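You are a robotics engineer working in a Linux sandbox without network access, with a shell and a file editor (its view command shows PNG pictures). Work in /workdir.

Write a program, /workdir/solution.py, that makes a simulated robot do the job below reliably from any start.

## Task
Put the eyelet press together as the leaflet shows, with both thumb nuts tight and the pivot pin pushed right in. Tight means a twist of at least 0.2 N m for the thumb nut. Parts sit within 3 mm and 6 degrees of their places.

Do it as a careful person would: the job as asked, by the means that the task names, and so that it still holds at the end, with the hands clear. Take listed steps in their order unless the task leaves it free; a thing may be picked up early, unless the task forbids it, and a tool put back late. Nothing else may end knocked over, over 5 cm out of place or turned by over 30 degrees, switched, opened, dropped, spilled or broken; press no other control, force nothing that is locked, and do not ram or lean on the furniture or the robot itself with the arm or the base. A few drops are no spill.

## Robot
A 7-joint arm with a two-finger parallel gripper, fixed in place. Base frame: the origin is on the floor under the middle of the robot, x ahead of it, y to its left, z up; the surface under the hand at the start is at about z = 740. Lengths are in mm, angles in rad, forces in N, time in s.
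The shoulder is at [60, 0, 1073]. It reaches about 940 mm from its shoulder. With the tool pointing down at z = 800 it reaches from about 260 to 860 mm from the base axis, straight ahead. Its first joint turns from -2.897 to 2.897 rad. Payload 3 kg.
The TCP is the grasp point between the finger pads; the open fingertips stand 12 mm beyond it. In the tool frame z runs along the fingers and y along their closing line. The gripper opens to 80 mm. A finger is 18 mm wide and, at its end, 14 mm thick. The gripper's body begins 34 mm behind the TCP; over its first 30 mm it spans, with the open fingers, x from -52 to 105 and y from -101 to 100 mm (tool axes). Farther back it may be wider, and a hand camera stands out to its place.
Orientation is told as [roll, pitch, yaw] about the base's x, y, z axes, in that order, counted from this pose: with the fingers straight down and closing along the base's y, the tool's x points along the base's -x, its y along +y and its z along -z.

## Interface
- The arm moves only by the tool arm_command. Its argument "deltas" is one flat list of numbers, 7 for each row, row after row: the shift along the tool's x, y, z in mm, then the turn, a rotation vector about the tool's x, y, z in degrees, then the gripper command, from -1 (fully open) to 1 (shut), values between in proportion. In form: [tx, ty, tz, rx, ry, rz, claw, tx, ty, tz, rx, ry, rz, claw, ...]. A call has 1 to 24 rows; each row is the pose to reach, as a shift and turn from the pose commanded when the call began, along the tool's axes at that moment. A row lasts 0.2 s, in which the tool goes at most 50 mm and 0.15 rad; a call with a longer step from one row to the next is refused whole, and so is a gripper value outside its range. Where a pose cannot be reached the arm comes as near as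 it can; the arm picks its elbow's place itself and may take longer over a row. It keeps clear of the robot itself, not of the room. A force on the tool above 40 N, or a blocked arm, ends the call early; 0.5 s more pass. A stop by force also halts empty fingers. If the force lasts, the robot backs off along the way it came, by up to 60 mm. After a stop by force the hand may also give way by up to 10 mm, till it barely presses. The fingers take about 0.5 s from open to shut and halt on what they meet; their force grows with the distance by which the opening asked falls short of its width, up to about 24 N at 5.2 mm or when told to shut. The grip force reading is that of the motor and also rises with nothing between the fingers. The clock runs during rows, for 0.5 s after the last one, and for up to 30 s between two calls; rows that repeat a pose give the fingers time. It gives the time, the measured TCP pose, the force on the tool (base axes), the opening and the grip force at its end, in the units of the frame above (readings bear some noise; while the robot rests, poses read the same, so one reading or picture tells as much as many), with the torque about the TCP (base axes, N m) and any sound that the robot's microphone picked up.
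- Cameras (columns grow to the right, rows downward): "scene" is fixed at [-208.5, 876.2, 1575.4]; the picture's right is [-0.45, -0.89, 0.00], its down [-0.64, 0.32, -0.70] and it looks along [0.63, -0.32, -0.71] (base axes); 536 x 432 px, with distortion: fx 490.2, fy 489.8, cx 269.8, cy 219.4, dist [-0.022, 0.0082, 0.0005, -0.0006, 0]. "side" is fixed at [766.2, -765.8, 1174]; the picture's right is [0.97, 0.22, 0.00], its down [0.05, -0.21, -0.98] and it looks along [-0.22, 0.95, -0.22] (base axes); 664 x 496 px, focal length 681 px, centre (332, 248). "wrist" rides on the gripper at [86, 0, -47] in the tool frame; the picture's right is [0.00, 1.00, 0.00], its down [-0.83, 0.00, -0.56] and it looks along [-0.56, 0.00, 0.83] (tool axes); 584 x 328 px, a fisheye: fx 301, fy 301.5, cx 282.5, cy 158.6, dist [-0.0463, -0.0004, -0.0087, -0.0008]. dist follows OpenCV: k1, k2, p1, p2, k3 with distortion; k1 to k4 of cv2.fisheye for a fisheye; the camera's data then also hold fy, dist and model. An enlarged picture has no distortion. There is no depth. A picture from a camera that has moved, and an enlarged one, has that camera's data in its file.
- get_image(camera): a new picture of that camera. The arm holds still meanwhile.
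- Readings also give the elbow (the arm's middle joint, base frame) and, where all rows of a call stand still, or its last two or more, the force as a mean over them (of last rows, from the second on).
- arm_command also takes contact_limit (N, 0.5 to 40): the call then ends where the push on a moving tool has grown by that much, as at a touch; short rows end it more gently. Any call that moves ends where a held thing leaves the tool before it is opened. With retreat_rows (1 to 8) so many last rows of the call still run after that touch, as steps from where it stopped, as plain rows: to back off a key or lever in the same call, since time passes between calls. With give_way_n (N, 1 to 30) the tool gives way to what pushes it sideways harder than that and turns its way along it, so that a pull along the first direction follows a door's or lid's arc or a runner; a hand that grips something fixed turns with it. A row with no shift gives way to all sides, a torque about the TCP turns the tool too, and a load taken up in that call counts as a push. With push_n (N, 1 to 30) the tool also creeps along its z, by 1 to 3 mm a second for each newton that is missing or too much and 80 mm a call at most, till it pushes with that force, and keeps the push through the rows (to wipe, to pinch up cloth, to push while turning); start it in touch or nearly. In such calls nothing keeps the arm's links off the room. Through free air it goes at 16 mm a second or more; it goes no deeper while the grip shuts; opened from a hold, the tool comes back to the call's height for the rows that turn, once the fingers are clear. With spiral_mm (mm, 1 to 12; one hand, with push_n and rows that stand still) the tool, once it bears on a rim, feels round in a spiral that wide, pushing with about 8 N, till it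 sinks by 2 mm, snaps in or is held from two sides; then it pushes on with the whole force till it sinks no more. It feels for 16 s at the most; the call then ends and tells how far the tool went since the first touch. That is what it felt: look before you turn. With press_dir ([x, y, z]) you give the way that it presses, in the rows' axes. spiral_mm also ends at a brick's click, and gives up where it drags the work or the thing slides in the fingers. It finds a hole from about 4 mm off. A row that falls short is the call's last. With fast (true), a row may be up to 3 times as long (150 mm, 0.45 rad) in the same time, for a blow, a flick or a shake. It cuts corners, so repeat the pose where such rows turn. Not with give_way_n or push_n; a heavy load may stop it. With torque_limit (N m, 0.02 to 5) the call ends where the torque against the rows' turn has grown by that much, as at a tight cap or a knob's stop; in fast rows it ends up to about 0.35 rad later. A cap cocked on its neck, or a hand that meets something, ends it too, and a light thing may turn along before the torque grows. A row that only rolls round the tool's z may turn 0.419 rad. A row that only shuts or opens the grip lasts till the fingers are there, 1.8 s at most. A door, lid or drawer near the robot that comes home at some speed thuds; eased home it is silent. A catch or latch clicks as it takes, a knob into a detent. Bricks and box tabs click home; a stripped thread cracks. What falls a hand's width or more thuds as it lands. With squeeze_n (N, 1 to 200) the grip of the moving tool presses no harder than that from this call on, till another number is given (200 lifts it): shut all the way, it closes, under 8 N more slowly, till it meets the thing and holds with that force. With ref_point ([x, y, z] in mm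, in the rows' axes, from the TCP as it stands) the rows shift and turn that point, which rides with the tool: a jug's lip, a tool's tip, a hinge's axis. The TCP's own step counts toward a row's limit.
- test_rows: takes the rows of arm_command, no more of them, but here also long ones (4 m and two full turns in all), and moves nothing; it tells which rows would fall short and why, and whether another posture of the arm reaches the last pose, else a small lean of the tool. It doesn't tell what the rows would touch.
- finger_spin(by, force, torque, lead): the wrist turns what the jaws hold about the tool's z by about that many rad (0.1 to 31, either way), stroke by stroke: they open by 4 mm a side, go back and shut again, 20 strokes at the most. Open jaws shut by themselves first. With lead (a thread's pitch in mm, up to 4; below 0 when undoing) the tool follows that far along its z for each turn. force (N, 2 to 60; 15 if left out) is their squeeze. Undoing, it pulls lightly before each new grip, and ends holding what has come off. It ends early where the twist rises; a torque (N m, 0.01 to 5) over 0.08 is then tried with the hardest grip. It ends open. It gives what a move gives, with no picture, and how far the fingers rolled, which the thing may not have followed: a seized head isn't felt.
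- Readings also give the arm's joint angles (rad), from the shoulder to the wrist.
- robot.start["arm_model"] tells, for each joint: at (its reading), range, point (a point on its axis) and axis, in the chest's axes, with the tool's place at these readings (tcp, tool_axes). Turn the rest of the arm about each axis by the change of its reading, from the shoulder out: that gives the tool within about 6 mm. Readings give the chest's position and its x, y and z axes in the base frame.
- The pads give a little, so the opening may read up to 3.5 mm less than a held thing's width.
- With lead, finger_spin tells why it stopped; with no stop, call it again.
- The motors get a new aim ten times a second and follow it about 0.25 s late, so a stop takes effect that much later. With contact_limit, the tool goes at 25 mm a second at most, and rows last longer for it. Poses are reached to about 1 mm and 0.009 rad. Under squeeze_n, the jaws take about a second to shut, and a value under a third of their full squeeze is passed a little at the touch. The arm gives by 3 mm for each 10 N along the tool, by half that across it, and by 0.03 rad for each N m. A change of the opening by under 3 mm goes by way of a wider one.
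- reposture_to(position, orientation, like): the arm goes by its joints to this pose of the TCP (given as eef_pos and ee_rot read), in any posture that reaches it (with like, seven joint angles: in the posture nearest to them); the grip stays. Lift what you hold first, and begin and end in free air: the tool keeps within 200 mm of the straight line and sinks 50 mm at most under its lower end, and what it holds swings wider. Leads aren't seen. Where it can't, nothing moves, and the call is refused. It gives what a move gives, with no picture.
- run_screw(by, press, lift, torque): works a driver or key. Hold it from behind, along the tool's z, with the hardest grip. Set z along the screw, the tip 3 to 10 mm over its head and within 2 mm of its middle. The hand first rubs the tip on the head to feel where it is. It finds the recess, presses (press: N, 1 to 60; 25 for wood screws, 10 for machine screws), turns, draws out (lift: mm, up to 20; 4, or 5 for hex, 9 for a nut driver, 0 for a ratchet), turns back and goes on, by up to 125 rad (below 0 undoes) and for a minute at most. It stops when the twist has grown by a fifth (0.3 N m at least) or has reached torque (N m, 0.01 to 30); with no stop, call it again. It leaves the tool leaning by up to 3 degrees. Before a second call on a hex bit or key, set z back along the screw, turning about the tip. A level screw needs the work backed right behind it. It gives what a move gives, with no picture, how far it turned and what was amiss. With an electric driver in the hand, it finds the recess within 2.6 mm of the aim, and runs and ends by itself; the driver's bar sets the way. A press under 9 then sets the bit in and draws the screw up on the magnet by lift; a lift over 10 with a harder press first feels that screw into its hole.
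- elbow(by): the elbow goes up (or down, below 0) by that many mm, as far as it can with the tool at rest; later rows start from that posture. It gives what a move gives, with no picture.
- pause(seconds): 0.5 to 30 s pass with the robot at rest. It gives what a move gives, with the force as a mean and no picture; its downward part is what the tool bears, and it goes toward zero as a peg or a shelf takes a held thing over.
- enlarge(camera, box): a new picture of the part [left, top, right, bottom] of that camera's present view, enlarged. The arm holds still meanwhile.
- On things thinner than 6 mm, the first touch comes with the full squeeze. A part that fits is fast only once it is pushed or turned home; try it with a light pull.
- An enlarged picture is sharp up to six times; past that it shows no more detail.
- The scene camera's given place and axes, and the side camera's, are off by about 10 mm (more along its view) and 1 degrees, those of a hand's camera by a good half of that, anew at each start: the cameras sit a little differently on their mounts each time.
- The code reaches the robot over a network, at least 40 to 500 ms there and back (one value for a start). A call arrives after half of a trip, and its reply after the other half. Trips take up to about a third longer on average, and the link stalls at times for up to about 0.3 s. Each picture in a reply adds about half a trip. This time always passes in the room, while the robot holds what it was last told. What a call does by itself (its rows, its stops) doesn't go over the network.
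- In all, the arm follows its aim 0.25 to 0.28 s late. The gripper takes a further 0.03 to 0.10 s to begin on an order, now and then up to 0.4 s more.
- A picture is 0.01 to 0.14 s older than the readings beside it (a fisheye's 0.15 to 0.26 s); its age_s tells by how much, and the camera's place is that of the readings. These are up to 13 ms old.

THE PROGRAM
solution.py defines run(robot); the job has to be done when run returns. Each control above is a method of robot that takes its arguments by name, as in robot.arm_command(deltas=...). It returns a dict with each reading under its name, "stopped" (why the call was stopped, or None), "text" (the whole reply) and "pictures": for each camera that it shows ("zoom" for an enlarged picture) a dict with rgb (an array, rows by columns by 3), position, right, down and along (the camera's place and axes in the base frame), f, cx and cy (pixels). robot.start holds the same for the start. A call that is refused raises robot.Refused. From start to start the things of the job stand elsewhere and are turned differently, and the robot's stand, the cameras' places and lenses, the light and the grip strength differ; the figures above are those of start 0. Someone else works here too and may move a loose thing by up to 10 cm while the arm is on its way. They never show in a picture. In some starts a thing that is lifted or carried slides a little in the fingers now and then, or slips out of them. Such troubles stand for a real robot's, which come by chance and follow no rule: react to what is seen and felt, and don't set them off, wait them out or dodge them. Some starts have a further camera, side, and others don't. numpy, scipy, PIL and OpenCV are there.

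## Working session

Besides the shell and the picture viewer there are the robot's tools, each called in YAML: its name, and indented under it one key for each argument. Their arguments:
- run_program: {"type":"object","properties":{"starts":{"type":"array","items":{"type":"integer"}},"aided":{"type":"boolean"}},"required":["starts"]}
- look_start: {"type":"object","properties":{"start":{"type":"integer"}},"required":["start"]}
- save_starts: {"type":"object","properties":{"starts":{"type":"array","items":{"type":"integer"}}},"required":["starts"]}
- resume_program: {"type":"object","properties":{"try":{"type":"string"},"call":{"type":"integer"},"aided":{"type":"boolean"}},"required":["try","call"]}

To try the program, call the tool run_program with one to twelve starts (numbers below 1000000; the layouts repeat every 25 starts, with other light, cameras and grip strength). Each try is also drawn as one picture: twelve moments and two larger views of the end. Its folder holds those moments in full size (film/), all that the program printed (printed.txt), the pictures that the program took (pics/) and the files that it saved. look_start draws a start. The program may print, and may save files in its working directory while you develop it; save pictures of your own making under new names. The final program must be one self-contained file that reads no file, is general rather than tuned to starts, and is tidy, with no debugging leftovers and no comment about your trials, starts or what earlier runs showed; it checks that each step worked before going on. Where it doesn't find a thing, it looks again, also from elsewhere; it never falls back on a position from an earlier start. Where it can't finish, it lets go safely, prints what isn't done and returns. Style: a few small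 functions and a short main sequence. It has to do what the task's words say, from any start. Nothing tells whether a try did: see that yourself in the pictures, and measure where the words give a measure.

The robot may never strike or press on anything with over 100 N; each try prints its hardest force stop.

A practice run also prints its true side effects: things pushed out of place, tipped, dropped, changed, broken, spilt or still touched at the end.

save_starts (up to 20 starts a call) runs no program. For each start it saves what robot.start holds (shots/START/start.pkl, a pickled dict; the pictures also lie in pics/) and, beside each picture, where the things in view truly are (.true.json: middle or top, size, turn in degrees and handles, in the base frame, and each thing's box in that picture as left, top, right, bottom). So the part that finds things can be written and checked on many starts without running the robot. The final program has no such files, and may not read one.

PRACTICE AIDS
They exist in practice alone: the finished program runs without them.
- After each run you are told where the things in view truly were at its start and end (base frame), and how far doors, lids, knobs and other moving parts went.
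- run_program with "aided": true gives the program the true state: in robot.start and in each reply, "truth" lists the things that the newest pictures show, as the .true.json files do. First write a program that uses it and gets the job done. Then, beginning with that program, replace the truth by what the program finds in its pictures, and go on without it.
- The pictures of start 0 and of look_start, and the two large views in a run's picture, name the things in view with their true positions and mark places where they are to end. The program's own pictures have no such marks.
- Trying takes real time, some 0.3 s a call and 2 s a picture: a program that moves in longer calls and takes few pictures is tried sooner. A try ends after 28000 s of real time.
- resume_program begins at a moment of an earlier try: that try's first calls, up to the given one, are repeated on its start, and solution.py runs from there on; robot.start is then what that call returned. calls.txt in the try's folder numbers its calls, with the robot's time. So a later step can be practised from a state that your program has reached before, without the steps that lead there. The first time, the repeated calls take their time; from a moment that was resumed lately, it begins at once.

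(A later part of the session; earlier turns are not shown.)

```bash
cd /workdir && ls && wc -l src/*.py && cat build.py && cat src/j_steps.py
```

```text
build.py
dev
m.png
m2.png
m3.png
mont.py
pics
runs
shots
solution.py
src
start0
tl.py
tl2.py
   58 src/a_geometry.py
  146 src/b_shapes.py
   96 src/c_models.py
  169 src/d_vision.py
  179 src/e_find.py
  150 src/f_arm.py
  137 src/g_plan.py
  286 src/h_bench.py
  116 src/i_route.py
  261 src/j_steps.py
 1598 total
"""build.py            -> final solution.py (no #dbg lines)
build.py dev [stop=NAME] [from=RUN:CALL] [extra=FILE] -> with logging harness"""
import sys,glob,pickle,re
parts=[open(f).read().strip('\n') for f in sorted(glob.glob('/workdir/src/*.py'))]
s='\n\n\n'.join(parts)+'\n'
if 'dev' in sys.argv:
    o=dict(a.split('=') for a in sys.argv[2:])
    if 'extra' in o: s+=open(o['extra']).read()
    s+=open('/workdir/dev/harness.py').read()+f"STOP={o.get('stop')!r}\n"
    if 'from' in o:
        r,c=o['from'].split(':');st,_,_,states=pickle.load(open(f'/workdir/runs/{r}/log.pkl','rb'))
        s+=f"START=pickle.loads({pickle.dumps(st)!r})\nSTATE=pickle.loads({states[int(c)]!r})\n"
    else: s+='START=STATE=None\n'
else: s=''.join(l for l in s.splitlines(True) if not l.rstrip().endswith('#dbg'))
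compile(s,'solution.py','exec');open('/workdir/solution.py','w').write(s);print(s.count('\n'),'lines')

# ---------------------------------------------------------------- the steps

HOPS = np.concatenate([circle(r, 0, n=n) @ turn(Z, 40 * r)[:3, :3] for r, n in ((0, 2), (0.8, 4), (1.6, 8), (2.6, 12))])
STROKE, TIGHT = 108, 0.2


def reach_for(bench, move):
    """Brings the open fingers round the part, after a last look from just above it; gives its pose between them."""
    arm, name = bench.arm, move.part
    bench.go(shift(z=75) @ slanted(move.start @ move.grasp, *move.slant))
    view = bench.picture(apply(move.start, SHAPES[name].corners))
    T, score = fit(SHAPES[name], move.start, bench.screened([view], name), [6, 6, 0.1, 0.05, 0.05, 10], 3)
    show("last", name, [view], score, T, move.start)  #dbg
    if score < SEEN:
        raise Trouble("it is no longer where it was")
    spin = heading(move.start[:3, 0] @ T[:3, :3]) if name in ROUND else 0
    square = T @ turn(Z, spin) @ move.grasp
    tool, up = slanted(square, *move.slant), 22 * unit(Z - square[:3, 1] * square[2, 1])
    arm.open(move.width + 2 * move.gap)
    arm.creep(shift(*up) @ tool)
    arm.settle(shift(*up) @ tool)
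    arm.line(shift(*-up) @ arm.aim, 2, rest=1, contact_limit=4)
    miss = (inv(tool) @ arm.tool)[:3, 3]
    note("  down", miss)  #dbg
    if norm(miss) > 3.5:
        raise Trouble("the fingers did not get round it")
    return shift(-miss[0], 0, -miss[2]) @ inv(move.grasp)


def take(bench, move):
    """Picks the part up; where something overhangs it, it is drawn out to the side as well."""
    arm = bench.arm
    bench.tried.append(slanted(move.start @ move.grasp, *move.slant))
    bench.hold, bench.held = reach_for(bench, move), move.part
    del bench.poses[move.part]
    arm.shut(move.width)
    if arm.opening > move.width + 1.5 + abs(sum(move.slant)) / 3:
        let_go(bench)
        raise Trouble("it did not come square between the fingers")
    way_up = apply(move.start, SHAPES[move.part].corners)[:, None] + np.outer((40, 60, 80), Z)
    aside = -25 * unit(arm.aim[:2, 2]) * (distance(bench.things(), way_up).min() < 0)
    arm.line(shift(*aside, 40) @ arm.aim, 4)
    note("  lifted", move.width, arm.opening, arm.reading["finger_force"], aside)  #dbg


def let_go(bench, way=Z):
    arm = bench.arm
    bench.poses[bench.held], bench.held = arm.tool @ bench.hold, None
    arm.open(arm.load + 2 * GAP)
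    arm.line(shift(*30 * way) @ arm.aim, 4)


def set_down(bench, place):
    """Lowers the held part onto the table till it touches, and lets go."""
    arm, name = bench.arm, bench.held
    clear = 30 if bench.measure_hold() else 120
    bench.tried.append(place @ inv(bench.hold))
    bench.go(shift(z=clear + 20) @ place @ inv(bench.hold), clear)
    bench.measure_hold()
    tool = place @ inv(bench.hold)
    if arm.line(shift(z=5) @ tool, 4, rest=1, contact_limit=5):
        arm.settle(shift(z=5) @ tool)
    arm.line(shift(z=tool[2, 3] - arm.tool[2, 3] - 1.5) @ arm.aim, 0.5, rest=1, contact_limit=2.5)
    note("  set down", (inv(place) @ arm.tool @ bench.hold)[:3, 3])  #dbg
    let_go(bench)
    bench.upset.add(name)


def check_hold(bench):
    if not bench.measure_hold():
        raise Trouble("it sits badly in the fingers")


def bring(bench, spin):
    """Carries the held part to just before its seat, and lines it up by sight."""
    arm, name = bench.arm, bench.held
    anchor, length = SEATS[name].on, SEATS[name].length

    def tool(back):
        return seat(bench, name) @ spin @ shift(z=length + back) @ inv(bench.hold)

    def points():
        return apply(bench.poses[anchor], SHAPES[anchor].points[::3])

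    def merit(T):
        sight, way = bench.sight(anchor, points(), T), inv(T) @ tool(10)
        return min(sight, 0.75) - 2 * (sight < 0.25) - norm(way[:3, 3]) / 1200 - 0.6 * norm(rotvec(way))

    bench.tried.append(tool(0))
    lookouts = [shift(z=up) @ tool(10) @ shift(0, aside) for up in (25, 50, 90, 150) for aside in (0, -70, 70, -140, 140)]
    lookouts += [bench.viewpoint(points().mean(0), yaw, 5) @ shift(0, aside) for yaw in (-60, 0, 60) for aside in (-120, 120)]
    bench.go_to_best(lookouts, merit)
    if not bench.measure_press(anchor, bench.picture(points()), FLAT, 5):
        bench.find_press()
    check_hold(bench)
    bench.approach(bench.over(tool(10), None, tool(10)[2, 3] + 25 - bench.table)[0])
    arm.creep(tool(10))
    if bench.sight(anchor, points(), arm.tool) > 0.3:
        bench.measure_press(anchor, bench.picture(points()), [0.3, 0.3, 0.02, 0.01, 0.01, 0.2], 1.8)
    check_hold(bench)
    arm.creep(tool(2))
    arm.settle(tool(2), apply(bench.hold, (0, 0, SHAPES[name].corners[:, 2].min())))


def height(bench):
    """How far the held part still has to go to its seat."""
    return (inv(seat(bench, bench.held)) @ bench.arm.tool @ bench.hold)[2, 3]


def sink(bench, force):
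    """Presses the held part toward its seat till it goes no further."""
    before = np.inf
    while height(bench) < before - 0.8 and height(bench) > -4:
        before = height(bench)
        inside = before < SEATS[bench.held].length - 3
        bench.arm.press(-seat(bench, bench.held)[:3, 2], force, int(np.clip(before, 6, 24)) if inside else 7)
        note("  sink", (inv(seat(bench, bench.held)) @ bench.arm.tool @ bench.hold)[:3, 3], bench.arm.force @ seat(bench, bench.held)[:3, :3], angle(seat(bench, bench.held)[:3, 2], (bench.arm.tool @ bench.hold)[:3, 2]))  #dbg


def feel_in(bench):
    """Slides the held part into its seat; where it catches, it backs off and tries a little to the side."""
    arm, axes = bench.arm, seat(bench, bench.held)[:3, :3]
    square, level, hops = arm.aim[:3, :3], height(bench) - 2, list(HOPS[1:])
    middle = arm.aim[:3, 3]
    while hops:
        sink(bench, 4)
        if not -3.5 < height(bench) < SEATS[bench.held].slack and (height(bench) < level - 3 or len(hops) % 6 == 0):
            bench.measure_hold()
        if height(bench) < -3.5:
            raise Trouble("it went past its seat")
        if height(bench) < SEATS[bench.held].slack:
            return
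        if height(bench) < level - 3:
            middle, level, hops = arm.tool[:3, 3] + 2 * axes[:, 2], height(bench), list(HOPS[1:])
        arm.line(pose(square, arm.tool[:3, 3] + 2 * axes[:, 2]), 1)
        arm.line(pose(square, middle + axes @ hops.pop(0)), 0.7, contact_limit=3)
    raise Trouble("it does not go in")


def is_seated(bench, name, short=5):
    """Looks whether the part sits in its place, or at most so many mm short of it."""
    for again in (False, True):
        if again:
            bench.find_press()
        T = seat(bench, name)
        views = bench.look_twice(name, T)
        U, score = max((fit(SHAPES[name], T @ shift(z=z), views, [2, 2, 2, 1, 1, 1], 3) for z in range(0, short - 2, 3)),
                       key=lambda found: found[1])
        show("seated", name, views, score, U, T, T)  #dbg
        off = apply(U - T, SHAPES[name].middle) @ T[:3, :3]
        if score > SEEN and norm(off[:2]) < 3 and -5 < off[2] < short and angle(U[:3, 2], T[:3, 2]) < 6:
            bench.poses[name] = T @ shift(z=off[2] * (short > 5))
            return True
    bench.upset.add(name)
    return False


def free_hand(bench):
    """After a mishap: notes where a lost part has gone, or puts down the one that is still held."""
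    arm, name = bench.arm, bench.held
    T = arm.tool @ bench.hold
    if arm.is_empty:
        bench.poses[name] = shift(z=-gap_under(SHAPES[name], T, bench.scene(name))) @ T
        bench.held, arm.load = None, 0
        bench.upset.add(name)
        return
    if norm((inv(seat(bench, name)) @ T)[:2, 3]) < 15 and height(bench) < SEATS[name].length + 10:
        way = (SEATS[name].length + 10 - height(bench)) * seat(bench, name)[:3, 2]
        arm.line(shift(*way) @ arm.aim, 3, give_way_n=2)
    costs, places = ways_to_rest(bench, name, inv(bench.hold)[None], np.array([arm.load]), range(len(RESTS[name])), True)
    set_down(bench, places[0, costs.argmin()])


def put_in(bench, name):
    """Makes one move toward getting the part in, or a nut onto its thread; tells whether it is there."""
    short = 12 if "nut" in name else 5
    if name in bench.poses and norm((bench.poses[name] - seat(bench, name))[:2, 3]) < 20 and is_seated(bench, name, short):
        return True
    bench.locate(name)
    move = plan(bench, name)
    if move.part != name:
        bench.locate(move.part)
        move = plan(bench, name)
    take(bench, move)
    if not move.to_seat:
        set_down(bench, move.goal)
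        return False
    bring(bench, move.goal)
    feel_in(bench)
    let_go(bench, seat(bench, name)[:3, 2])
    return is_seated(bench, name, short)


def twist(arm, start, degrees, pace, squeeze, torque):
    """Grips the nut anew and turns it; tells whether it withstood this torque, and the push that the nut gave."""
    arm.claw = 1 - 34 / 40
    arm.line(start, wait=1, rest=1, roll=8 if arm.reading["stopped"] else 20)
    arm.claw, free = 1, arm.force
    arm.rows([start], squeeze_n=squeeze)
    arm.line(start @ turn(Z, degrees) @ shift(z=PITCH * degrees / 360), roll=pace, torque_limit=torque)
    note("  twist", torque, np.degrees(rotvec(inv(start) @ arm.tool))[2], arm.force - free, arm.opening, arm.reading["wrist_torque"][2])  #dbg
    return "torque" in (arm.reading["stopped"] or ""), arm.force - free


def tighten(bench, name):
    """Runs the nut down in strokes that keep the fingers off the lever's bracket; tells whether it is tight."""
    arm, grasp = bench.arm, shift(z=16) @ DOWN
    ends = [arm.postures([bench.poses[name] @ turn(Z, side + a) @ grasp for a in (-54, 0, 54)])[:, 6] for side in (0, 180)]
    nut = bench.poses[name] @ turn(Z, 180 * np.nan_to_num(np.abs(ends - arm.limits[:, 6].mean()).max(1), nan=9).argmin())
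    reach_for(bench, Move(name, nut, grasp, 26, (0, 0), 5, None, True))
    start, lowest, arm.load = arm.aim @ turn(Z, -STROKE / 2), (seat(bench, name) @ grasp)[2, 3], 0
    for _ in range(40):
        snug, push = twist(arm, start, STROKE, 15, 12, 0.12)
        if snug:
            break
        start = shift(*0.06 * push[:2], max(-PITCH * STROKE / 360, lowest - start[2, 3])) @ start
    tight, _ = twist(arm, start, 70, 3, 200, 1.1 * TIGHT)
    twist(arm, start, 70, 3, 200, 2 * TIGHT)
    arm.open(36)
    arm.line(shift(z=30) @ arm.aim, 4)
    return tight and is_seated(bench, name)


def assemble(bench, name):
    return put_in(bench, name) and ("nut" not in name or tighten(bench, name))


def persist(step, bench, name):
    """Repeats a step till it has worked, a dozen times or for half an hour at the most; tells whether it has."""
    bench.tried.clear()
    until = bench.arm.reading["time_s"] + 1800
    for _ in range(12):
        try:
            if bench.held:
                free_hand(bench)
            if step(bench, name):
                return True
        except (Trouble, bench.robot.Refused) as trouble:
            print(f"{name}: {trouble}")
            note("TROUBLE", name, trouble)  #dbg
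        if bench.arm.reading["time_s"] > until:
            break
    return False


def withdraw(bench, _):
    bench.arm.line(shift(z=max(bench.table + 300 - bench.arm.aim[2, 3], 0)) @ bench.arm.aim, 15)
    return True


def run(robot):
    bench = Bench(robot)
    for name in SEATS:
        checkpoint(bench, name)  #dbg
        if name in bench.built: continue  #dbg
        if not persist(assemble, bench, name):
            print("Not done:", ", ".join(part for part in SEATS if part not in bench.built))
            break
        bench.built.append(name)
    persist(withdraw, bench, "hand")
```

```bash
cd /workdir && cat src/h_bench.py
```

```text
# ---------------------------------------------------------------- moving over the bench, and looking at it

FAR, NEAR, TALLEST = 290, 185, 140
SWEEPS = ((660, 22, (-38, -19, 0, 19, 38)), (520, 22, (56, 28, 0, -28, -56)), (730, 15, (-28, -9, 9, 28)))


class Bench:
    """What the robot knows of the things on the table, and how it finds that out."""

    def __init__(self, robot):
        self.robot, self.arm, self.mount, self.table = robot, Arm(robot), MOUNT.copy(), 740.0
        self.poses, self.built, self.upset, self.held, self.hold = {}, [], set(), None, None
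        self.lens, scene = robot.start["pictures"]["wrist"], robot.start["pictures"]["scene"]
        self.ahead = heading(scene["position"] + scene["along"] * (self.table - scene["position"][2]) / scene["along"][2])
        self.on_table, self.tried, self.wood = [self.arm.tool[:3, 3]], [], np.zeros(3, np.float32)

    def things(self, *but):
        return [(SHAPES[name], T) for name, T in self.poses.items() if name not in but]

    def scene(self, name):
        """What is around this thing."""
        return Scene(self.things(name), self.table, self.things("leaflet", *RESTS))

    def relief(self, around, *but):
        return Relief(self.things(*but), self.table, around[:3, 3])

    def hand(self, tool):
        """The fingers and their load at this tool pose."""
        load = {self.held: (SHAPES[self.held], tool @ self.hold)} if self.held else {}
        return {"fingers": (hand_shape(round(self.arm.opening) - 4, False), tool), **load}

    def room(self, postures):
        """How far the arm and its load keep from the things in each posture, and how high they are over the table."""
        points = hand_shape(80).points[::12]
        if self.held:
            points = np.r_[points, apply(self.hold, SHAPES[self.held].points[::8])]
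        points = np.array([apply(T, points) for T in self.arm.forward(postures)[0]])
        gaps = [distance(self.things(), p) - thick for p, thick in ((points, 0), (self.arm.forearm(postures), 55))]
        return np.concatenate(gaps, 1).min(1), points[..., 2].min(1) - self.table

    def over(self, T, q, height):
        """The pose at this height over T, drawn in or lowered as far as the reach requires, and its posture."""
        rise = max(self.table + height - T[2, 3], 0)
        tools = [shift(*-inward * up * rise * unit(T[:2, 3]), up * rise) @ T
                 for up, inward in product((1, 0.8, 0.6, 0.4), (0, 0.1, 0.25, 0.5, -0.25))]
        return next(((U, p) for U, p in zip(tools, self.arm.postures(tools, q, 0.07)) if np.isfinite(p[0])), (T, q))

    def go(self, T, clear=20):
        """Goes up, across by the joints so many mm clear of all things, and slowly down to T."""
        arm, goal = self.arm, self.arm.postures([T], None, 0.07)[0]
        if np.isnan(goal[0]):
            raise Trouble("it is out of reach")
        for height in range(190, 431, 30):
            (A, start), (B, end) = self.over(arm.aim, arm.joints, height), self.over(T, goal, height)
            gap, level = self.room(np.linspace(start, end, 30))
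            if gap.min() > clear and level.min() > TALLEST + clear:
                break
        if A[2, 3] > arm.aim[2, 3] + 3:
            arm.line(A, 20)
        if not self.held and arm.claw > -1:
            arm.open(80)
        stages = np.linspace(arm.joints, end, int(np.abs(end - arm.joints)[:6].max() / 1.2) + 2)[1:]
        for U, q in zip([*arm.forward(stages)[0][:-1], B], stages):
            if not arm.swing(U, q):
                raise Trouble("the arm was stopped")
        arm.creep(T)

    def approach(self, T):
        """Creeps straight to T where that way is free, and else goes over the top."""
        postures = self.arm.postures([between(self.arm.aim, T, share) for share in np.linspace(0, 1, 15)], None, 0.07)
        gaps = self.room(np.nan_to_num(postures))[0]
        if np.abs(np.diff([self.arm.joints, *postures], axis=0)[:, 3:]).max() < 0.15 and gaps.min() > min(gaps[-1], 10) - 1:
            self.arm.creep(T)
        else:
            self.go(T)

    def picture(self, points=None):
        """A view of the hand camera: enlarged on these points, or else as wide as it is high."""
        lens, size = self.lens, np.array(self.lens["rgb"].shape[1::-1])
        middle, half = np.array([lens["cx"], lens["cy"]]), size[1] / 2
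        if points is not None:
            K = np.array([[lens["f"], 0, lens["cx"]], [0, lens["fy"], lens["cy"]], [0, 0, 1]])
            local = np.maximum(apply(inv(self.arm.tool @ self.mount), points), (-np.inf, -np.inf, 1))[None]
            px = cv2.fisheye.projectPoints(local, np.zeros(3), np.zeros(3), K, np.array(lens["dist"]))[0][0].clip(0, size)
            middle, half = (px.min(0) + px.max(0)) / 2, np.clip(np.ptp(px, axis=0).max() / 2 + 14, 28, half)
        middle = np.clip(middle, half, size - half)
        shot = self.robot.enlarge(camera="wrist", box=np.r_[middle - half, middle + half].astype(int).tolist())
        shot = shot["pictures"]["zoom"]
        axes = Rotation.from_matrix(np.c_[shot["right"], shot["down"], shot["along"]]).as_matrix()
        tool = pose(axes, shot["position"]) @ inv(MOUNT)
        self.arm.bias = self.arm.bias @ inv(self.arm.tool) @ tool
        view = View(shot, tool, self.mount, self.wood, wide=points is None)
        view.opening = self.arm.opening  #dbg
        view.hand = self.hand(tool)
        return view

    def screened(self, views, name):
        """The views, each knowing what may stand in front of this thing."""
        for view in views:
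            view.screens = self.things(name) + [thing for key, thing in view.hand.items() if key != name]
        return views

    def viewpoint(self, spot, yaw, pitch, height=FAR):
        R = turn(Z, heading(spot) + yaw) @ turn(Y, pitch) @ DOWN
        eye, sight = (R @ self.mount)[:3, 3], (R @ self.mount)[:3, 2]
        return shift(*spot - eye + sight * (self.table + height + eye[2] - spot[2]) / sight[2]) @ R

    def viewpoints(self, spot, heights=(FAR,)):
        return [self.viewpoint(spot, *way) for way in product(range(-120, 121, 20), (-25, -10, 5, 20), heights)]

    def sight(self, name, points, tool):
        """The share of these points of a thing that would show from this tool pose."""
        camera = tool @ self.mount
        x, y, z = np.abs(apply(inv(camera), points).T)
        covered = hidden(points, camera[:3, 3], self.things(name) + list(self.hand(tool).values()))
        return np.mean((x < z) & (y < 0.55 * z) & ~covered)

    def go_to_best(self, tools, merit):
        """Goes to the best of these poses that the arm can take with room to spare."""
        postures = self.arm.postures(tools)
        fit_for_it = np.isfinite(postures[:, 0]) & (self.room(np.nan_to_num(postures))[0] > 22)
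        if not fit_for_it.any():
            raise Trouble("there is no place to look from")
        self.go(max(np.array(tools)[fit_for_it], key=merit))

    def look_at(self, name, T, unlike=None, wide=False):
        """Goes to where the thing shows best, from another side than in the view given, and takes a picture."""
        points = apply(T, SHAPES[name].points[::3])
        spot = points.mean(0)

        def merit(tool):
            eye = apply(tool, self.mount[:3, 3])
            apart = 0 if unlike is None else min(angle(eye - spot, unlike.camera[:3, 3] - spot), 45)
            slant = abs(angle(eye - spot, Z) - 29) + abs(angle(tool[:2, 0], -spot[:2]) - 55) / 4
            return apart / 100 + self.sight(name, points, tool) - slant / 300 - tool[2, 3] / 700

        small = name in ROUND and not wide and spot[2] < self.table + 60
        self.go_to_best(self.viewpoints(spot, (FAR, NEAR)[:1 + small]), merit)
        return self.picture(None if wide else np.concatenate(points[:, None] + circle(8 * (name in self.upset), 0, n=8)))

    def look_twice(self, name, T, wide=False):
        first = self.look_at(name, T, None, wide)
        return self.screened([first, self.look_at(name, T, first, wide)], name)

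    def sweep(self, reach, pitch, azimuths):
        views = []
        for azimuth in azimuths:
            self.go(turn(Z, self.ahead + azimuth) @ shift(reach, 0, self.table + 360) @ turn(Y, pitch) @ DOWN)
            views.append(self.picture())
        return views

    def candidates(self, name, views):
        """Likely (score, pose) of a thing in wide views, best first; an upset part may lie any way up."""
        found = [f for rest in rests(name)[:None if name in self.upset else 1]
                 for f in search(name, rest, self.screened(views, name), self.scene(name)) if f[0] > 0.05]
        found = sorted(found, key=lambda f: -f[0])[:10]
        note("search", name, [(round(float(s), 2), *T[:3, 3].astype(int).tolist()) for s, T in found])  #dbg
        return found

    def inspect(self, name, poses):
        """Looks closely at the likely poses of a part, place by place, till one is beyond doubt."""
        found, twin = [], LOOKALIKES.get(name)
        while len(poses) and best(found)[0] < SURE:
            here = norm((poses - poses[0]) @ np.r_[SHAPES[name].middle, 1], axis=1) < 10 + SHAPES[name].half.max() / 3
            views = self.screened([self.look_at(name, poses[0])], name)
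            score, T = examine(name, poses[here], views, self.scene(name), name in self.upset)
            show("identify", name, views, score, T)  #dbg
            if twin in (None, *self.poses) or score > examine(twin, [T], views, self.scene(name), twin in self.upset)[0]:
                found.append((score, T))
            poses = poses[~here]
        return best(found)

    def identify(self, name, views):
        """Finds a thing in wide views; where that leaves doubt about a part, it looks more closely."""
        found = self.candidates(name, views)
        score, T = best(found)
        rivals = any(other > 0.65 * score for other, _ in found[1:])
        if name in RESTS and (score < 0.2 or rivals or name in ("die", "spring", *self.upset)):
            score, T = self.inspect(name, np.array([T for _, T in found]))
            score -= LIKELY
        if score > 0:
            self.poses[name] = T

    def survey(self, wanted):
        """Finds all things anew, looking from further places while something is missing."""
        self.poses = {name: T for name, T in self.poses.items() if self.built and name in self.built + ["base"]}
        views = []
        for sweep in SWEEPS:
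            views += self.sweep(*sweep)
            self.wood[:] = np.median([view.hues[:, ::4, ::4] for view in views[1:4]], (0, 2, 3))
            for name in sorted(LANDMARKS, key=lambda name: name in self.upset):
                if name not in self.poses and name != self.held and (name == "base" or "base" in self.poses):
                    self.identify(name, views)
                    if name == "leaflet" and np.array_equal(self.mount, MOUNT):
                        self.calibrate()
            if len(self.poses) + bool(self.held) == len(SHAPES) or self.built and wanted in self.poses:
                break
            self.upset |= set(RESTS) - set(self.poses)
        self.on_table += [p for name, T in self.poses.items() for p in apply(T, SHAPES[name].corners[::3])]
        scene_shot(self, views)  #dbg

    def calibrate(self):
        """Measures how the hand camera sits on its mount, and with it the base and the table's height."""
        base, views = self.poses.pop("base"), []
        for yaw, pitch in ((-80, 5), (-20, 20), (0, -10), (80, 5)):
            wish = self.viewpoint(apply(base, 45 * Z), yaw, pitch)
            self.go_to_best(self.viewpoints(apply(base, 45 * Z)), lambda tool: -norm(rotvec(inv(wish) @ tool)))
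            views.append(self.picture(apply(base, SHAPES["base"].corners)))
        fingers = [self.picture(apply(self.arm.tool, [(9, 36 * side, 14), (-9, 56 * side, -10)])) for side in (-1, 1)]
        for also, reach in (([], 12), ([], 7), (fingers, 4)):
            base = calibrate(self.mount, base, self.screened(views, "base"), also, reach)
        scores = [fit(SHAPES["base"], base, [view], FLAT, 1)[1] for view in views]
        note("mount", self.mount[:3, 3] - MOUNT[:3, 3], base[2, 3], np.array(scores))  #dbg
        if min(scores) < SEEN:
            self.mount[:] = MOUNT
            raise Trouble("the base could not be measured")
        self.poses["base"], self.table = base, base[2, 3]

    def locate(self, name):
        """Measures a loose part from two sides; if it seems gone, looks for it nearby and then everywhere."""
        last, found = self.poses.get(name), []
        for scope in ("there", "nearby", "everywhere"):
            if scope == "nearby" and last is not None:
                self.upset.add(name)
                self.identify(name, self.look_twice(name, last, wide=True))
            if scope == "everywhere":
                self.survey(name)
            if name in self.poses:
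                T = self.poses.pop(name)
                views = self.look_twice(name, T)
                found.append(examine(name, [T], views, self.scene(name), name in self.upset))
                show("locate", name, views, *found[-1], T)  #dbg
            if best(found)[0] > (LIKELY + SURE) / 2:
                break
        if best(found)[0] < SEEN:
            raise Trouble("it is not to be seen")
        self.poses[name] = levelled(name, best(found)[1])

    def measure_hold(self):
        """Measures how the part sits between the fingers; tells whether it could be seen."""
        shape = SHAPES[self.held]
        view, = self.screened([self.picture(apply(self.arm.tool @ self.hold, shape.corners))], self.held)
        score, T = fit_held(shape, view.tool @ self.hold, view, 0.08 if self.held == "spring" else 0.025)
        show("hold", self.held, [view], score, T, view.tool @ self.hold, view.tool)  #dbg
        if score > SEEN / 2:
            self.hold = inv(view.tool) @ T
        return score > SEEN / 2

    def measure_press(self, anchor, view, spread, reach):
        """Measures where the base or the head stands, and with it all that is built; tells whether it is there."""
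        was = self.poses[anchor]
        T, score = fit(SHAPES[anchor], was, self.screened([view], anchor), spread, reach)
        show("press", anchor, [view], score, T, was, was)  #dbg
        if score > 0.7 * SEEN:
            self.move_press(T @ inv(was))
        return score > 0.7 * SEEN

    def move_press(self, D):
        for name in ["base"] + self.built:
            self.poses[name] = D @ self.poses[name]

    def find_press(self):
        """Measures the press anew, and looks for it if it is no longer in its place."""
        top = "head" if "head" in self.built else "base"
        for _ in range(2):
            if self.measure_press(top, self.look_at(top, self.poses[top]), FLAT, 9):
                return
            views = self.sweep(*SWEEPS[0])
            for view in views:
                view.screens = list(view.hand.values())
            for _, T in search(top, np.eye(4), views, Scene([], self.poses[top][2, 3], []))[:1]:
                self.move_press(T @ inv(self.poses[top]))
        raise Trouble("the press is not to be seen")

    def free_spots(self):
        """Two places within easy reach that are on the table and as far from all things as may be."""
        spots = np.array([apply(turn(Z, self.ahead + a), (r, 0, self.table + 2))
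                          for r in range(440, 701, 15) for a in range(-50, 51, 2)])
        hull = cv2.convexHull(np.float32(self.on_table)[:, None, :2].copy())
        within = np.array([cv2.pointPolygonTest(hull, spot[:2].tolist(), True) for spot in spots])
        merit = np.min([distance(self.things(), spots), within + 70, 0 * within + 120], 0)
        merit -= np.abs(norm(spots[:, :2], axis=1) - 560) / 20
        first = spots[merit.argmax()]
        second = spots[np.argmax(merit - 1e3 * (norm(spots - first, axis=1) < 120))]
        return [shift(*spot[:2], self.table) for spot in (first, second)]
```

```bash
cd /workdir && cat src/e_find.py && grep -H "seated pin" runs/0{18,19,21,22}*/out.txt | cut -c1-200 | awk '{print}' | tail -50
```

```text
# ---------------------------------------------------------------- finding things on the table

Scene = namedtuple("Scene", "things table fixtures")

# How far (mm, degrees) a fit may stray from its guess, and the scores that a fit should reach.
FLAT, TILTED, PROPPED = [6, 6, 0.05, 0.02, 0.02, 10], [6, 6, 1.5, 3, 3, 10], [6, 6, 6, 10, 10, 10]
SEEN, LIKELY, SURE = 0.19, 0.26, 0.36
# Each thing's main paint and a point that has it, in the order in which they are looked for.
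LANDMARKS = {"base": ("green", (0, 0, 15)), "leaflet": ("paper", (150, 15, 26)),
             "narrow tray": ("cream", (-15, 20, 4)), "wide tray": ("cream", (0, 60, 4)),
             "head": ("green", (0, 0, 20)), "column": ("green", (0, 0, 45)), "lever": ("red", (17, 0, 100)),
             "gauge": ("black", (-20, 0, 12)), "nut 1": ("brass", (0, 0, 12)), "nut 2": ("brass", (0, 0, 12)),
             "ram": ("black", (0, 0, 5)), "pin": ("black", (0, 0, 8)),
             "spring": ("steel", (0, 0, 16)), "die": ("steel", (0, 0, 21))}
LOOKALIKES = {"die": "spring", "spring": "die", "ram": "pin", "pin": "ram"}
ROUND = ("die", "spring", "nut 1", "nut 2", "ram", "pin")
# How a part can rest on the table, as turns about its x and y: as it is laid out, then as it may fall, firmest first.
RESTS = {"die": [(0, 0), (0, 90), (0, 61), (0, 153)], "gauge": [(0, 0), (96, 0), (-96, 0), (0, 191.5), (0, -90)],
         "column": [(0, 0), (90, 0), (0, 90)], "head": [(0, 0), (90, 0), (-90, 0)],
         "nut 1": [(0, 0), (0, 90), (0, 180), (0, 44)], "nut 2": [(0, 0), (0, 90), (0, 180), (0, 44)],
         "spring": [(0, 0), (0, 90)], "ram": [(0, 83), (0, 180)],
         "lever": [(0, 0), (86, 0), (-86, 0), (0, 84), (0, -117)], "pin": [(0, 90), (0, 180)]}


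def grounded(name, T):
    return shift(z=-apply(T, SHAPES[name].corners)[:, 2].min()) @ T


def rests(name):
    return [grounded(name, turn(X, x) @ turn(Y, y)) for x, y in RESTS[name]] if name in RESTS else [np.eye(4)]


def edge_map(view, blur):
    """The direction of the picture's edges as a doubled angle, spread over so many pixels."""
    gy, gx = np.gradient(view.tone, axis=(0, 1))
    power = np.sum(gx * gx + gy * gy, 2)
    doubled = np.dstack([np.sum(gx * gx - gy * gy, 2), np.sum(2 * gx * gy, 2)])
    return cv2.GaussianBlur(doubled / (cv2.blur(power, (5, 5)) + 8e-4)[..., None], (0, 0), blur)


def paint_share(shape, T, view, places=np.zeros((1, 3))):
    """How much of the shape shows in its own paints, with the pose shifted by each of the places."""
    return np.prod([sample(view.paints[paint], view.project(places[:, None] + apply(T, points))).mean(1)
                    ** (0.5 if paint == "steel" else 1) for paint, points in shape.inside.items()], 0)


def places_at(view, pixels, height, scene):
    """The points that show at these pixels, if they are so high over the table or over the base's plate."""
    low, high = (view.on_level(pixels, scene.table + floor + height) for floor in (FLOOR / 2, PLATE))
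    return np.where(distance(scene.fixtures, high - height * Z)[:, None] < 1, high, low)


def on_strip(places, scene):
    """Which of the places are on the strip of the table along which the trays stand."""
    ends = sorted((T[:2, 3] for _, T in scene.fixtures), key=heading)
    middle, span = (ends[0] + ends[-1]) / 2, ends[-1] - ends[0]
    along, across, _ = np.abs(apply(inv(shift(*middle) @ turn(Z, heading(span))), places)).T
    return (along < norm(span) / 2 + 310) & (across < 370)


def guesses(name, rest, view, scene, spot):
    """(Score, pose) where the outline of the thing at rest suits the picture: near the spot, or else where its paint is."""
    shape, (paint, mark), found = SHAPES[name], LANDMARKS[name], []
    step = int(np.clip(shape.half.max() / 11, 2, 9))
    if spot is None:
        pixels = step * np.argwhere(cv2.blur(view.paints[paint], (step ** 2,) * 2)[::step, ::step] > 0.3)[:, ::-1]
        places = places_at(view, pixels, apply(rest, mark)[2], scene)
        places = places[(norm(places[:, :2], axis=1) < 1030) & (name not in RESTS or on_strip(places, scene))]
        places = places[view.shows(places)].astype(np.float32)
        edges, eye = edge_map(view, 0.6 * step), 400 * Z
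    else:
        mark, edges, eye = shape.middle, edge_map(view, 5), view.camera[:3, 3] - spot
        pixels = view.project(spot) + list(product(range(-112, 113, 8), repeat=2))
        places = places_at(view, pixels, apply(rest, mark)[2], scene)
    for yaw in range(0, 360, 360 if name in ROUND and abs(rest[2, 2]) > 0.99 else 6) if len(places) else ():
        T = pose((turn(Z, yaw) @ rest)[:3, :3]) @ shift(*np.negative(mark))
        if yaw == 0 or spot is not None:
            i, outline = shape.edges_seen(apply(inv(T), eye))
            i, outline = i[::len(i) // 70 + 1], outline[::len(i) // 70 + 1]
        share = paint_share(shape, T, view, places) if spot is None else np.ones(len(places))
        best = np.flatnonzero(share >= 0.5 * share.max())
        along = shape.along[i] @ T[:3, :3].T @ view.camera[:3, :2]
        doubled = 2 * np.arctan2(along[:, 1], along[:, 0])
        px = view.project(places[best, None] + apply(T, outline))
        met = -np.sum(sample(edges, px) * np.c_[np.cos(doubled), np.sin(doubled)], 2) * view.frames(px)
        match = share[best] * met.sum(1) / (view.frames(px).sum(1) + len(i))
        found += [(match[k], shift(*places[best[k]]) @ T) for k in np.argsort(-match)[:1000 // step ** 2]]
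    return distinct(shape, found, 3 * step, 12)


def distinct(shape, found, apart, count):
    """The best of these (score, pose) that lie apart from each other."""
    found = sorted(found, key=lambda f: -f[0])
    ends = np.array([apply(T, shape.middle + np.diag(shape.half)) for _, T in found])
    kept, free = [], np.ones(len(found), bool)
    while free.any() and len(kept) < count:
        kept.append(np.argmax(free))
        free &= norm(ends - ends[kept[-1]], axis=2).max(1) > apart
    return [found[k] for k in kept]


def overlap(shape, T, things):
    """The share of the shape that would lie inside other things."""
    points = apply(T, np.concatenate(list(shape.inside.values())))
    return max([np.mean(other.distance(apply(inv(U), points)) < -1) for other, U in things], default=0)


def gap_under(shape, T, scene):
    """How far the thing is above the table or the broad thing that bears it."""
    corners = apply(T, shape.corners)
    low = corners[:, 2].min()
    feet = 0.7 * corners[corners[:, 2] < low + 2, :2] + 0.3 * apply(T, shape.middle)[:2]
    tops = np.array([solid.top(feet, U) for other, U in scene.things for solid in other.solids] + [0 * feet[:, 0]])
    return low - np.median(np.maximum(np.where(tops < low + 12, tops, 0).max(0), scene.table))


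def credibility(name, T, views, scene):
    """How well the pose makes sense (0 to 1): borne by something, not inside anything, and of the right paint."""
    shape, paint = SHAPES[name], LANDMARKS[name][0]
    points = apply(T, shape.points[::4])
    gap = min(points[:, 2].min() - scene.table, max(distance(scene.things, points).min(), 0))
    looks = max(paint_share(shape, T, view)[0] ** 0.5 if view.wide else
                ramp(sample(view.paints[paint], view.project(apply(T, shape.inside[paint])[None])).mean(),
                     0, 0.15 if paint == "steel" else 0.5) for view in views)
    return looks * ramp(overlap(shape, T, scene.things), 0.35, 0.05) * ramp(abs(gap), 25, 5)


def refine(name, T, views, reach, scene, spread=None):
    """(Score, pose) of a thing that rests on the table or on other things, fitted from near T."""
    shape, spread = SHAPES[name], spread or (TILTED if name == "gauge" or T[2, 2] < 0.999 else FLAT)
    views = [view for view in views if view.frames(view.project(apply(T, shape.points))).any()] or views
    if spread is FLAT:
        ray = apply(T, LANDMARKS[name][1]) - np.mean([view.camera[:3, 3] for view in views], 0)
        T = shift(*-ray / ray[2] * gap_under(shape, T, scene)) @ T
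    T, score = fit(shape, T, views, spread, reach)
    return score * credibility(name, T, views, scene), T


def polish(name, T, views, scene):
    """The best (score, pose) from T and from poses turned a little against it."""
    about, reach = shift(*apply(T, LANDMARKS[name][1])), np.clip(SHAPES[name].half.max() / 7, 3, 7)
    turns = {"lever": [turn(Z, a) for a in (-30, -15, 15, 30)], "gauge": [turn(T[:3, 1], a) for a in (-14, -7, 7, 14)],
             "ram": [turn(T[:3, 1], a) for a in (-12, 12)], "pin": [turn(T[:3, 1], -10)]}.get(name, [])
    turns += [turn((T @ HANDLE)[:3, 2], a) for a in range(45, 360, 45)] * (name == "lever" and bool(T[2, 2] < 0.9))
    turns += [shift(*x * T[:3, 0]) for x in (-102, 102)] * (name == "leaflet")
    turns += [shift(*way) for way in circle(2, 0, n=5)] * (name in ROUND)
    return best(refine(name, about @ D @ inv(about) @ T, views, reach, scene) for D in [np.eye(4)] + turns)


def search(name, rest, views, scene, spot=None):
    """Likely (score, pose) of the thing where it rests this way up, best first."""
    shape, size = SHAPES[name], SHAPES[name].half.max()
    rough = [(match, T) for view in views for match, T in guesses(name, rest, view, scene, spot)
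             if overlap(shape, T, scene.things) < 0.5]
    found = distinct(shape, [refine(name, T, views, np.clip(size / 7, 3, 12), scene)
                             for _, T in distinct(shape, rough, 5 + size / 8, 16)], 10, 4)
    return distinct(shape, [polish(name, T, views, scene) for _, T in found], 10, 4)


def prop_up(name, found, views, scene, tries):
    """The best (score, pose) of these and of poses all round it, for a part that may lean on something."""
    shape, (score, T) = SHAPES[name], best(found)
    steps = np.random.default_rng(tries).normal(size=(tries, 6)) * np.repeat([1 + shape.half.max() / 15, 0.14], 3)
    for step in steps if score > SEEN / 2 else ():
        U = T @ shift(*shape.middle) @ nudge(step) @ shift(*-shape.middle)
        other, U = refine(name, U, views, 5, scene, PROPPED)
        score, T = best([(score, T), (0.9 * other, U)])
    return score, T


def examine(name, starts, views, scene, upset):
    """The best (score, pose) in close views. In case of doubt it tries all the ways in which the part may lie."""
    found = [polish(name, T, views, scene) for T in starts]
    if best(found)[0] > (0.5 if upset else SURE):
        return best(found)
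    spot = apply(starts[0], SHAPES[name].middle)
    groups = [found] + [search(name, rest, views, scene, spot) for rest in rests(name)[:None if upset else 1]]
    return prop_up(name, [prop_up(name, group, views, scene, 15) for group in groups], views, scene, 30)
runs/018_start29/out.txt:622 1418s [84] seated pin score 0.61 moved [-0.22 -0.71  0.72] [ 1.33  0.24 -0.01]
runs/018_start30/out.txt:709 1529s [98] seated pin score 0.6 moved [-0.52 -2.44 -0.17] [ 1.07 -0.01 -0.01]
runs/018_start31/out.txt:628 1380s [83] seated pin score 0.56 moved [-0.32 -0.83  0.09] [0.72 0.3  0.  ]
runs/018_start33/out.txt:647 1660s [92] seated pin score 0.56 moved [ 0.05 -0.98 -0.21] [0.7  0.78 0.  ]
runs/018_start38/out.txt:765 1941s [99] seated pin score 0.47 moved [-0.17 -1.16 -0.05] [0.87 0.08 0.04]
runs/018_start42/out.txt:709 1536s [94] seated pin score 0.5 moved [-0.53 -0.3   0.55] [ 0.94 -0.25 -0.02]
runs/018_start44/out.txt:573 1192s [76] seated pin score 0.58 moved [-0.41 -0.   -0.49] [ 1.04 -0.04 -0.  ]
runs/018_start45/out.txt:693 1522s [91] seated pin score 0.61 moved [-0.57 -0.69 -0.16] [0.58 0.25 0.01]
runs/018_start46/out.txt:682 1608s [88] seated pin score 0.51 moved [-0.44 -0.41 -0.73] [ 0.84 -0.56 -0.01]
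runs/018_start47/out.txt:693 1723s [95] seated pin score 0.53 moved [-0.02 -0.52 -0.29] [ 1.02  0.28 -0.01]
runs/019_start25/out.txt:861 2320s [120] seated pin score 0.57 moved [-0.42 -0.2  -0.17] [ 0.84 -0.49 -0.01]
runs/019_start26/out.txt:701 1495s [99] seated pin score 0.56 moved [-0.4  -0.82  0.09] [ 0.96 -0.01 -0.02]
runs/019_start34/out.txt:624 1492s [80] seated pin score 0.56 moved [-0.08 -0.71  1.53] [ 0.24  0.39 -0.02]
runs/019_start35/out.txt:661 1377s [90] seated pin score 0.57 moved [ 0.88 -0.14  1.05] [0.98 0.36 0.  ]
runs/019_start36/out.txt:666 1344s [91] seated pin score 0.52 moved [ 0.27 -0.88  0.07] [ 0.83 -0.44 -0.01]
runs/019_start48/out.txt:602 1323s [77] seated pin score 0.52 moved [-0.36  0.47  3.04] [ 0.3   0.18 -0.01]
runs/019_start49/out.txt:614 1289s [84] seated pin score 0.55 moved [ 0.42 -0.45  1.15] [0.71 0.35 0.04]
runs/019_start52/out.txt:622 1285s [79] seated pin score 0.52 moved [-1.43 -0.5  -0.05] [ 0.24  0.43 -0.03]
runs/019_start66/out.txt:755 1609s [95] seated pin score 0.62 moved [ 0.18  0.2  -0.47] [ 0.95  0.24 -0.  ]
runs/021_start75/out.txt:738 1470s [84] seated pin score 0.58 moved [ 0.13 -0.87 -0.15] [ 1.   -0.04 -0.03]
runs/021_start76/out.txt:828 1753s [92] seated pin score 0.54 moved [ 0.15 -0.17 -0.17] [ 0.68  0.16 -0.02]
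runs/021_start77/out.txt:707 1394s [79] seated pin score 0.56 moved [-0.97 -0.52 -0.74] [0.53 1.09 0.  ]
runs/021_start78/out.txt:662 1394s [74] seated pin score 0.61 moved [-0.3   0.07  0.08] [ 0.75  0.06 -0.01]
runs/021_start79/out.txt:645 1369s [73] seated pin score 0.58 moved [ 0.61 -0.4  -0.02] [ 0.49  0.41 -0.01]
runs/021_start80/out.txt:715 1440s [81] seated pin score 0.51 moved [-1.49 -0.68 -0.19] [ 0.59  0.13 -0.01]
runs/021_start81/out.txt:863 1776s [99] seated pin score 0.59 moved [-0.58 -1.2   0.29] [ 0.08 -0.67 -0.01]
runs/021_start82/out.txt:664 1301s [73] seated pin score 0.57 moved [-0.65 -0.29 -0.03] [ 1.21 -0.03 -0.02]
runs/021_start83/out.txt:702 1446s [78] seated pin score 0.55 moved [-0.24 -1.2  -0.28] [0.73 0.43 0.  ]
runs/021_start84/out.txt:704 1381s [78] seated pin score 0.57 moved [-0.43 -0.92 -0.19] [ 0.64 -0.31 -0.05]
runs/021_start85/out.txt:665 1477s [72] seated pin score 0.66 moved [ 0.5  -0.49 -0.2 ] [ 1.53  0.32 -0.01]
runs/021_start86/out.txt:704 1387s [78] seated pin score 0.55 moved [ 1.21 -0.37 -0.16] [ 0.34 -0.99  0.01]
runs/022_start87/out.txt:1207 2735s [129] seated pin score 0.65 moved [ 0.32 -0.38 -0.27] [ 1.31  0.05 -0.01]
runs/022_start89/out.txt:931 1945s [100] seated pin score 0.54 moved [ 0.4  -0.44  0.05] [ 1.26 -0.22  0.  ]
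runs/022_start90/out.txt:742 1771s [79] seated pin score 0.54 moved [ 0.49 -0.23 -0.21] [ 0.51  0.1  -0.01]
runs/022_start91/out.txt:1016 2195s [113] seated pin score 0.56 moved [ 0.03 -0.35  0.07] [ 0.85 -0.2   0.  ]
runs/022_start92/out.txt:910 1901s [100] seated pin score 0.65 moved [ 0.33 -0.47 -0.29] [ 0.73 -0.32 -0.01]
runs/022_start94/out.txt:1460 3558s [189] seated pin score 0.56 moved [ 0.46 -0.21  0.78] [0.44 0.58 0.  ]
runs/022_start95/out.txt:971 1929s [100] seated pin score 0.57 moved [-0.   -0.83  0.02] [ 1.16  0.38 -0.  ]
runs/022_start97/out.txt:1027 2238s [114] seated pin score 0.54 moved [ 0.14 -0.3  -0.44] [ 1.06 -0.27 -0.01]
runs/022_start98/out.txt:4208 8999s [701] seated pin score 0.54 moved [-0.14 -0.63 -0.29] [ 0.84  0.05 -0.01]
```

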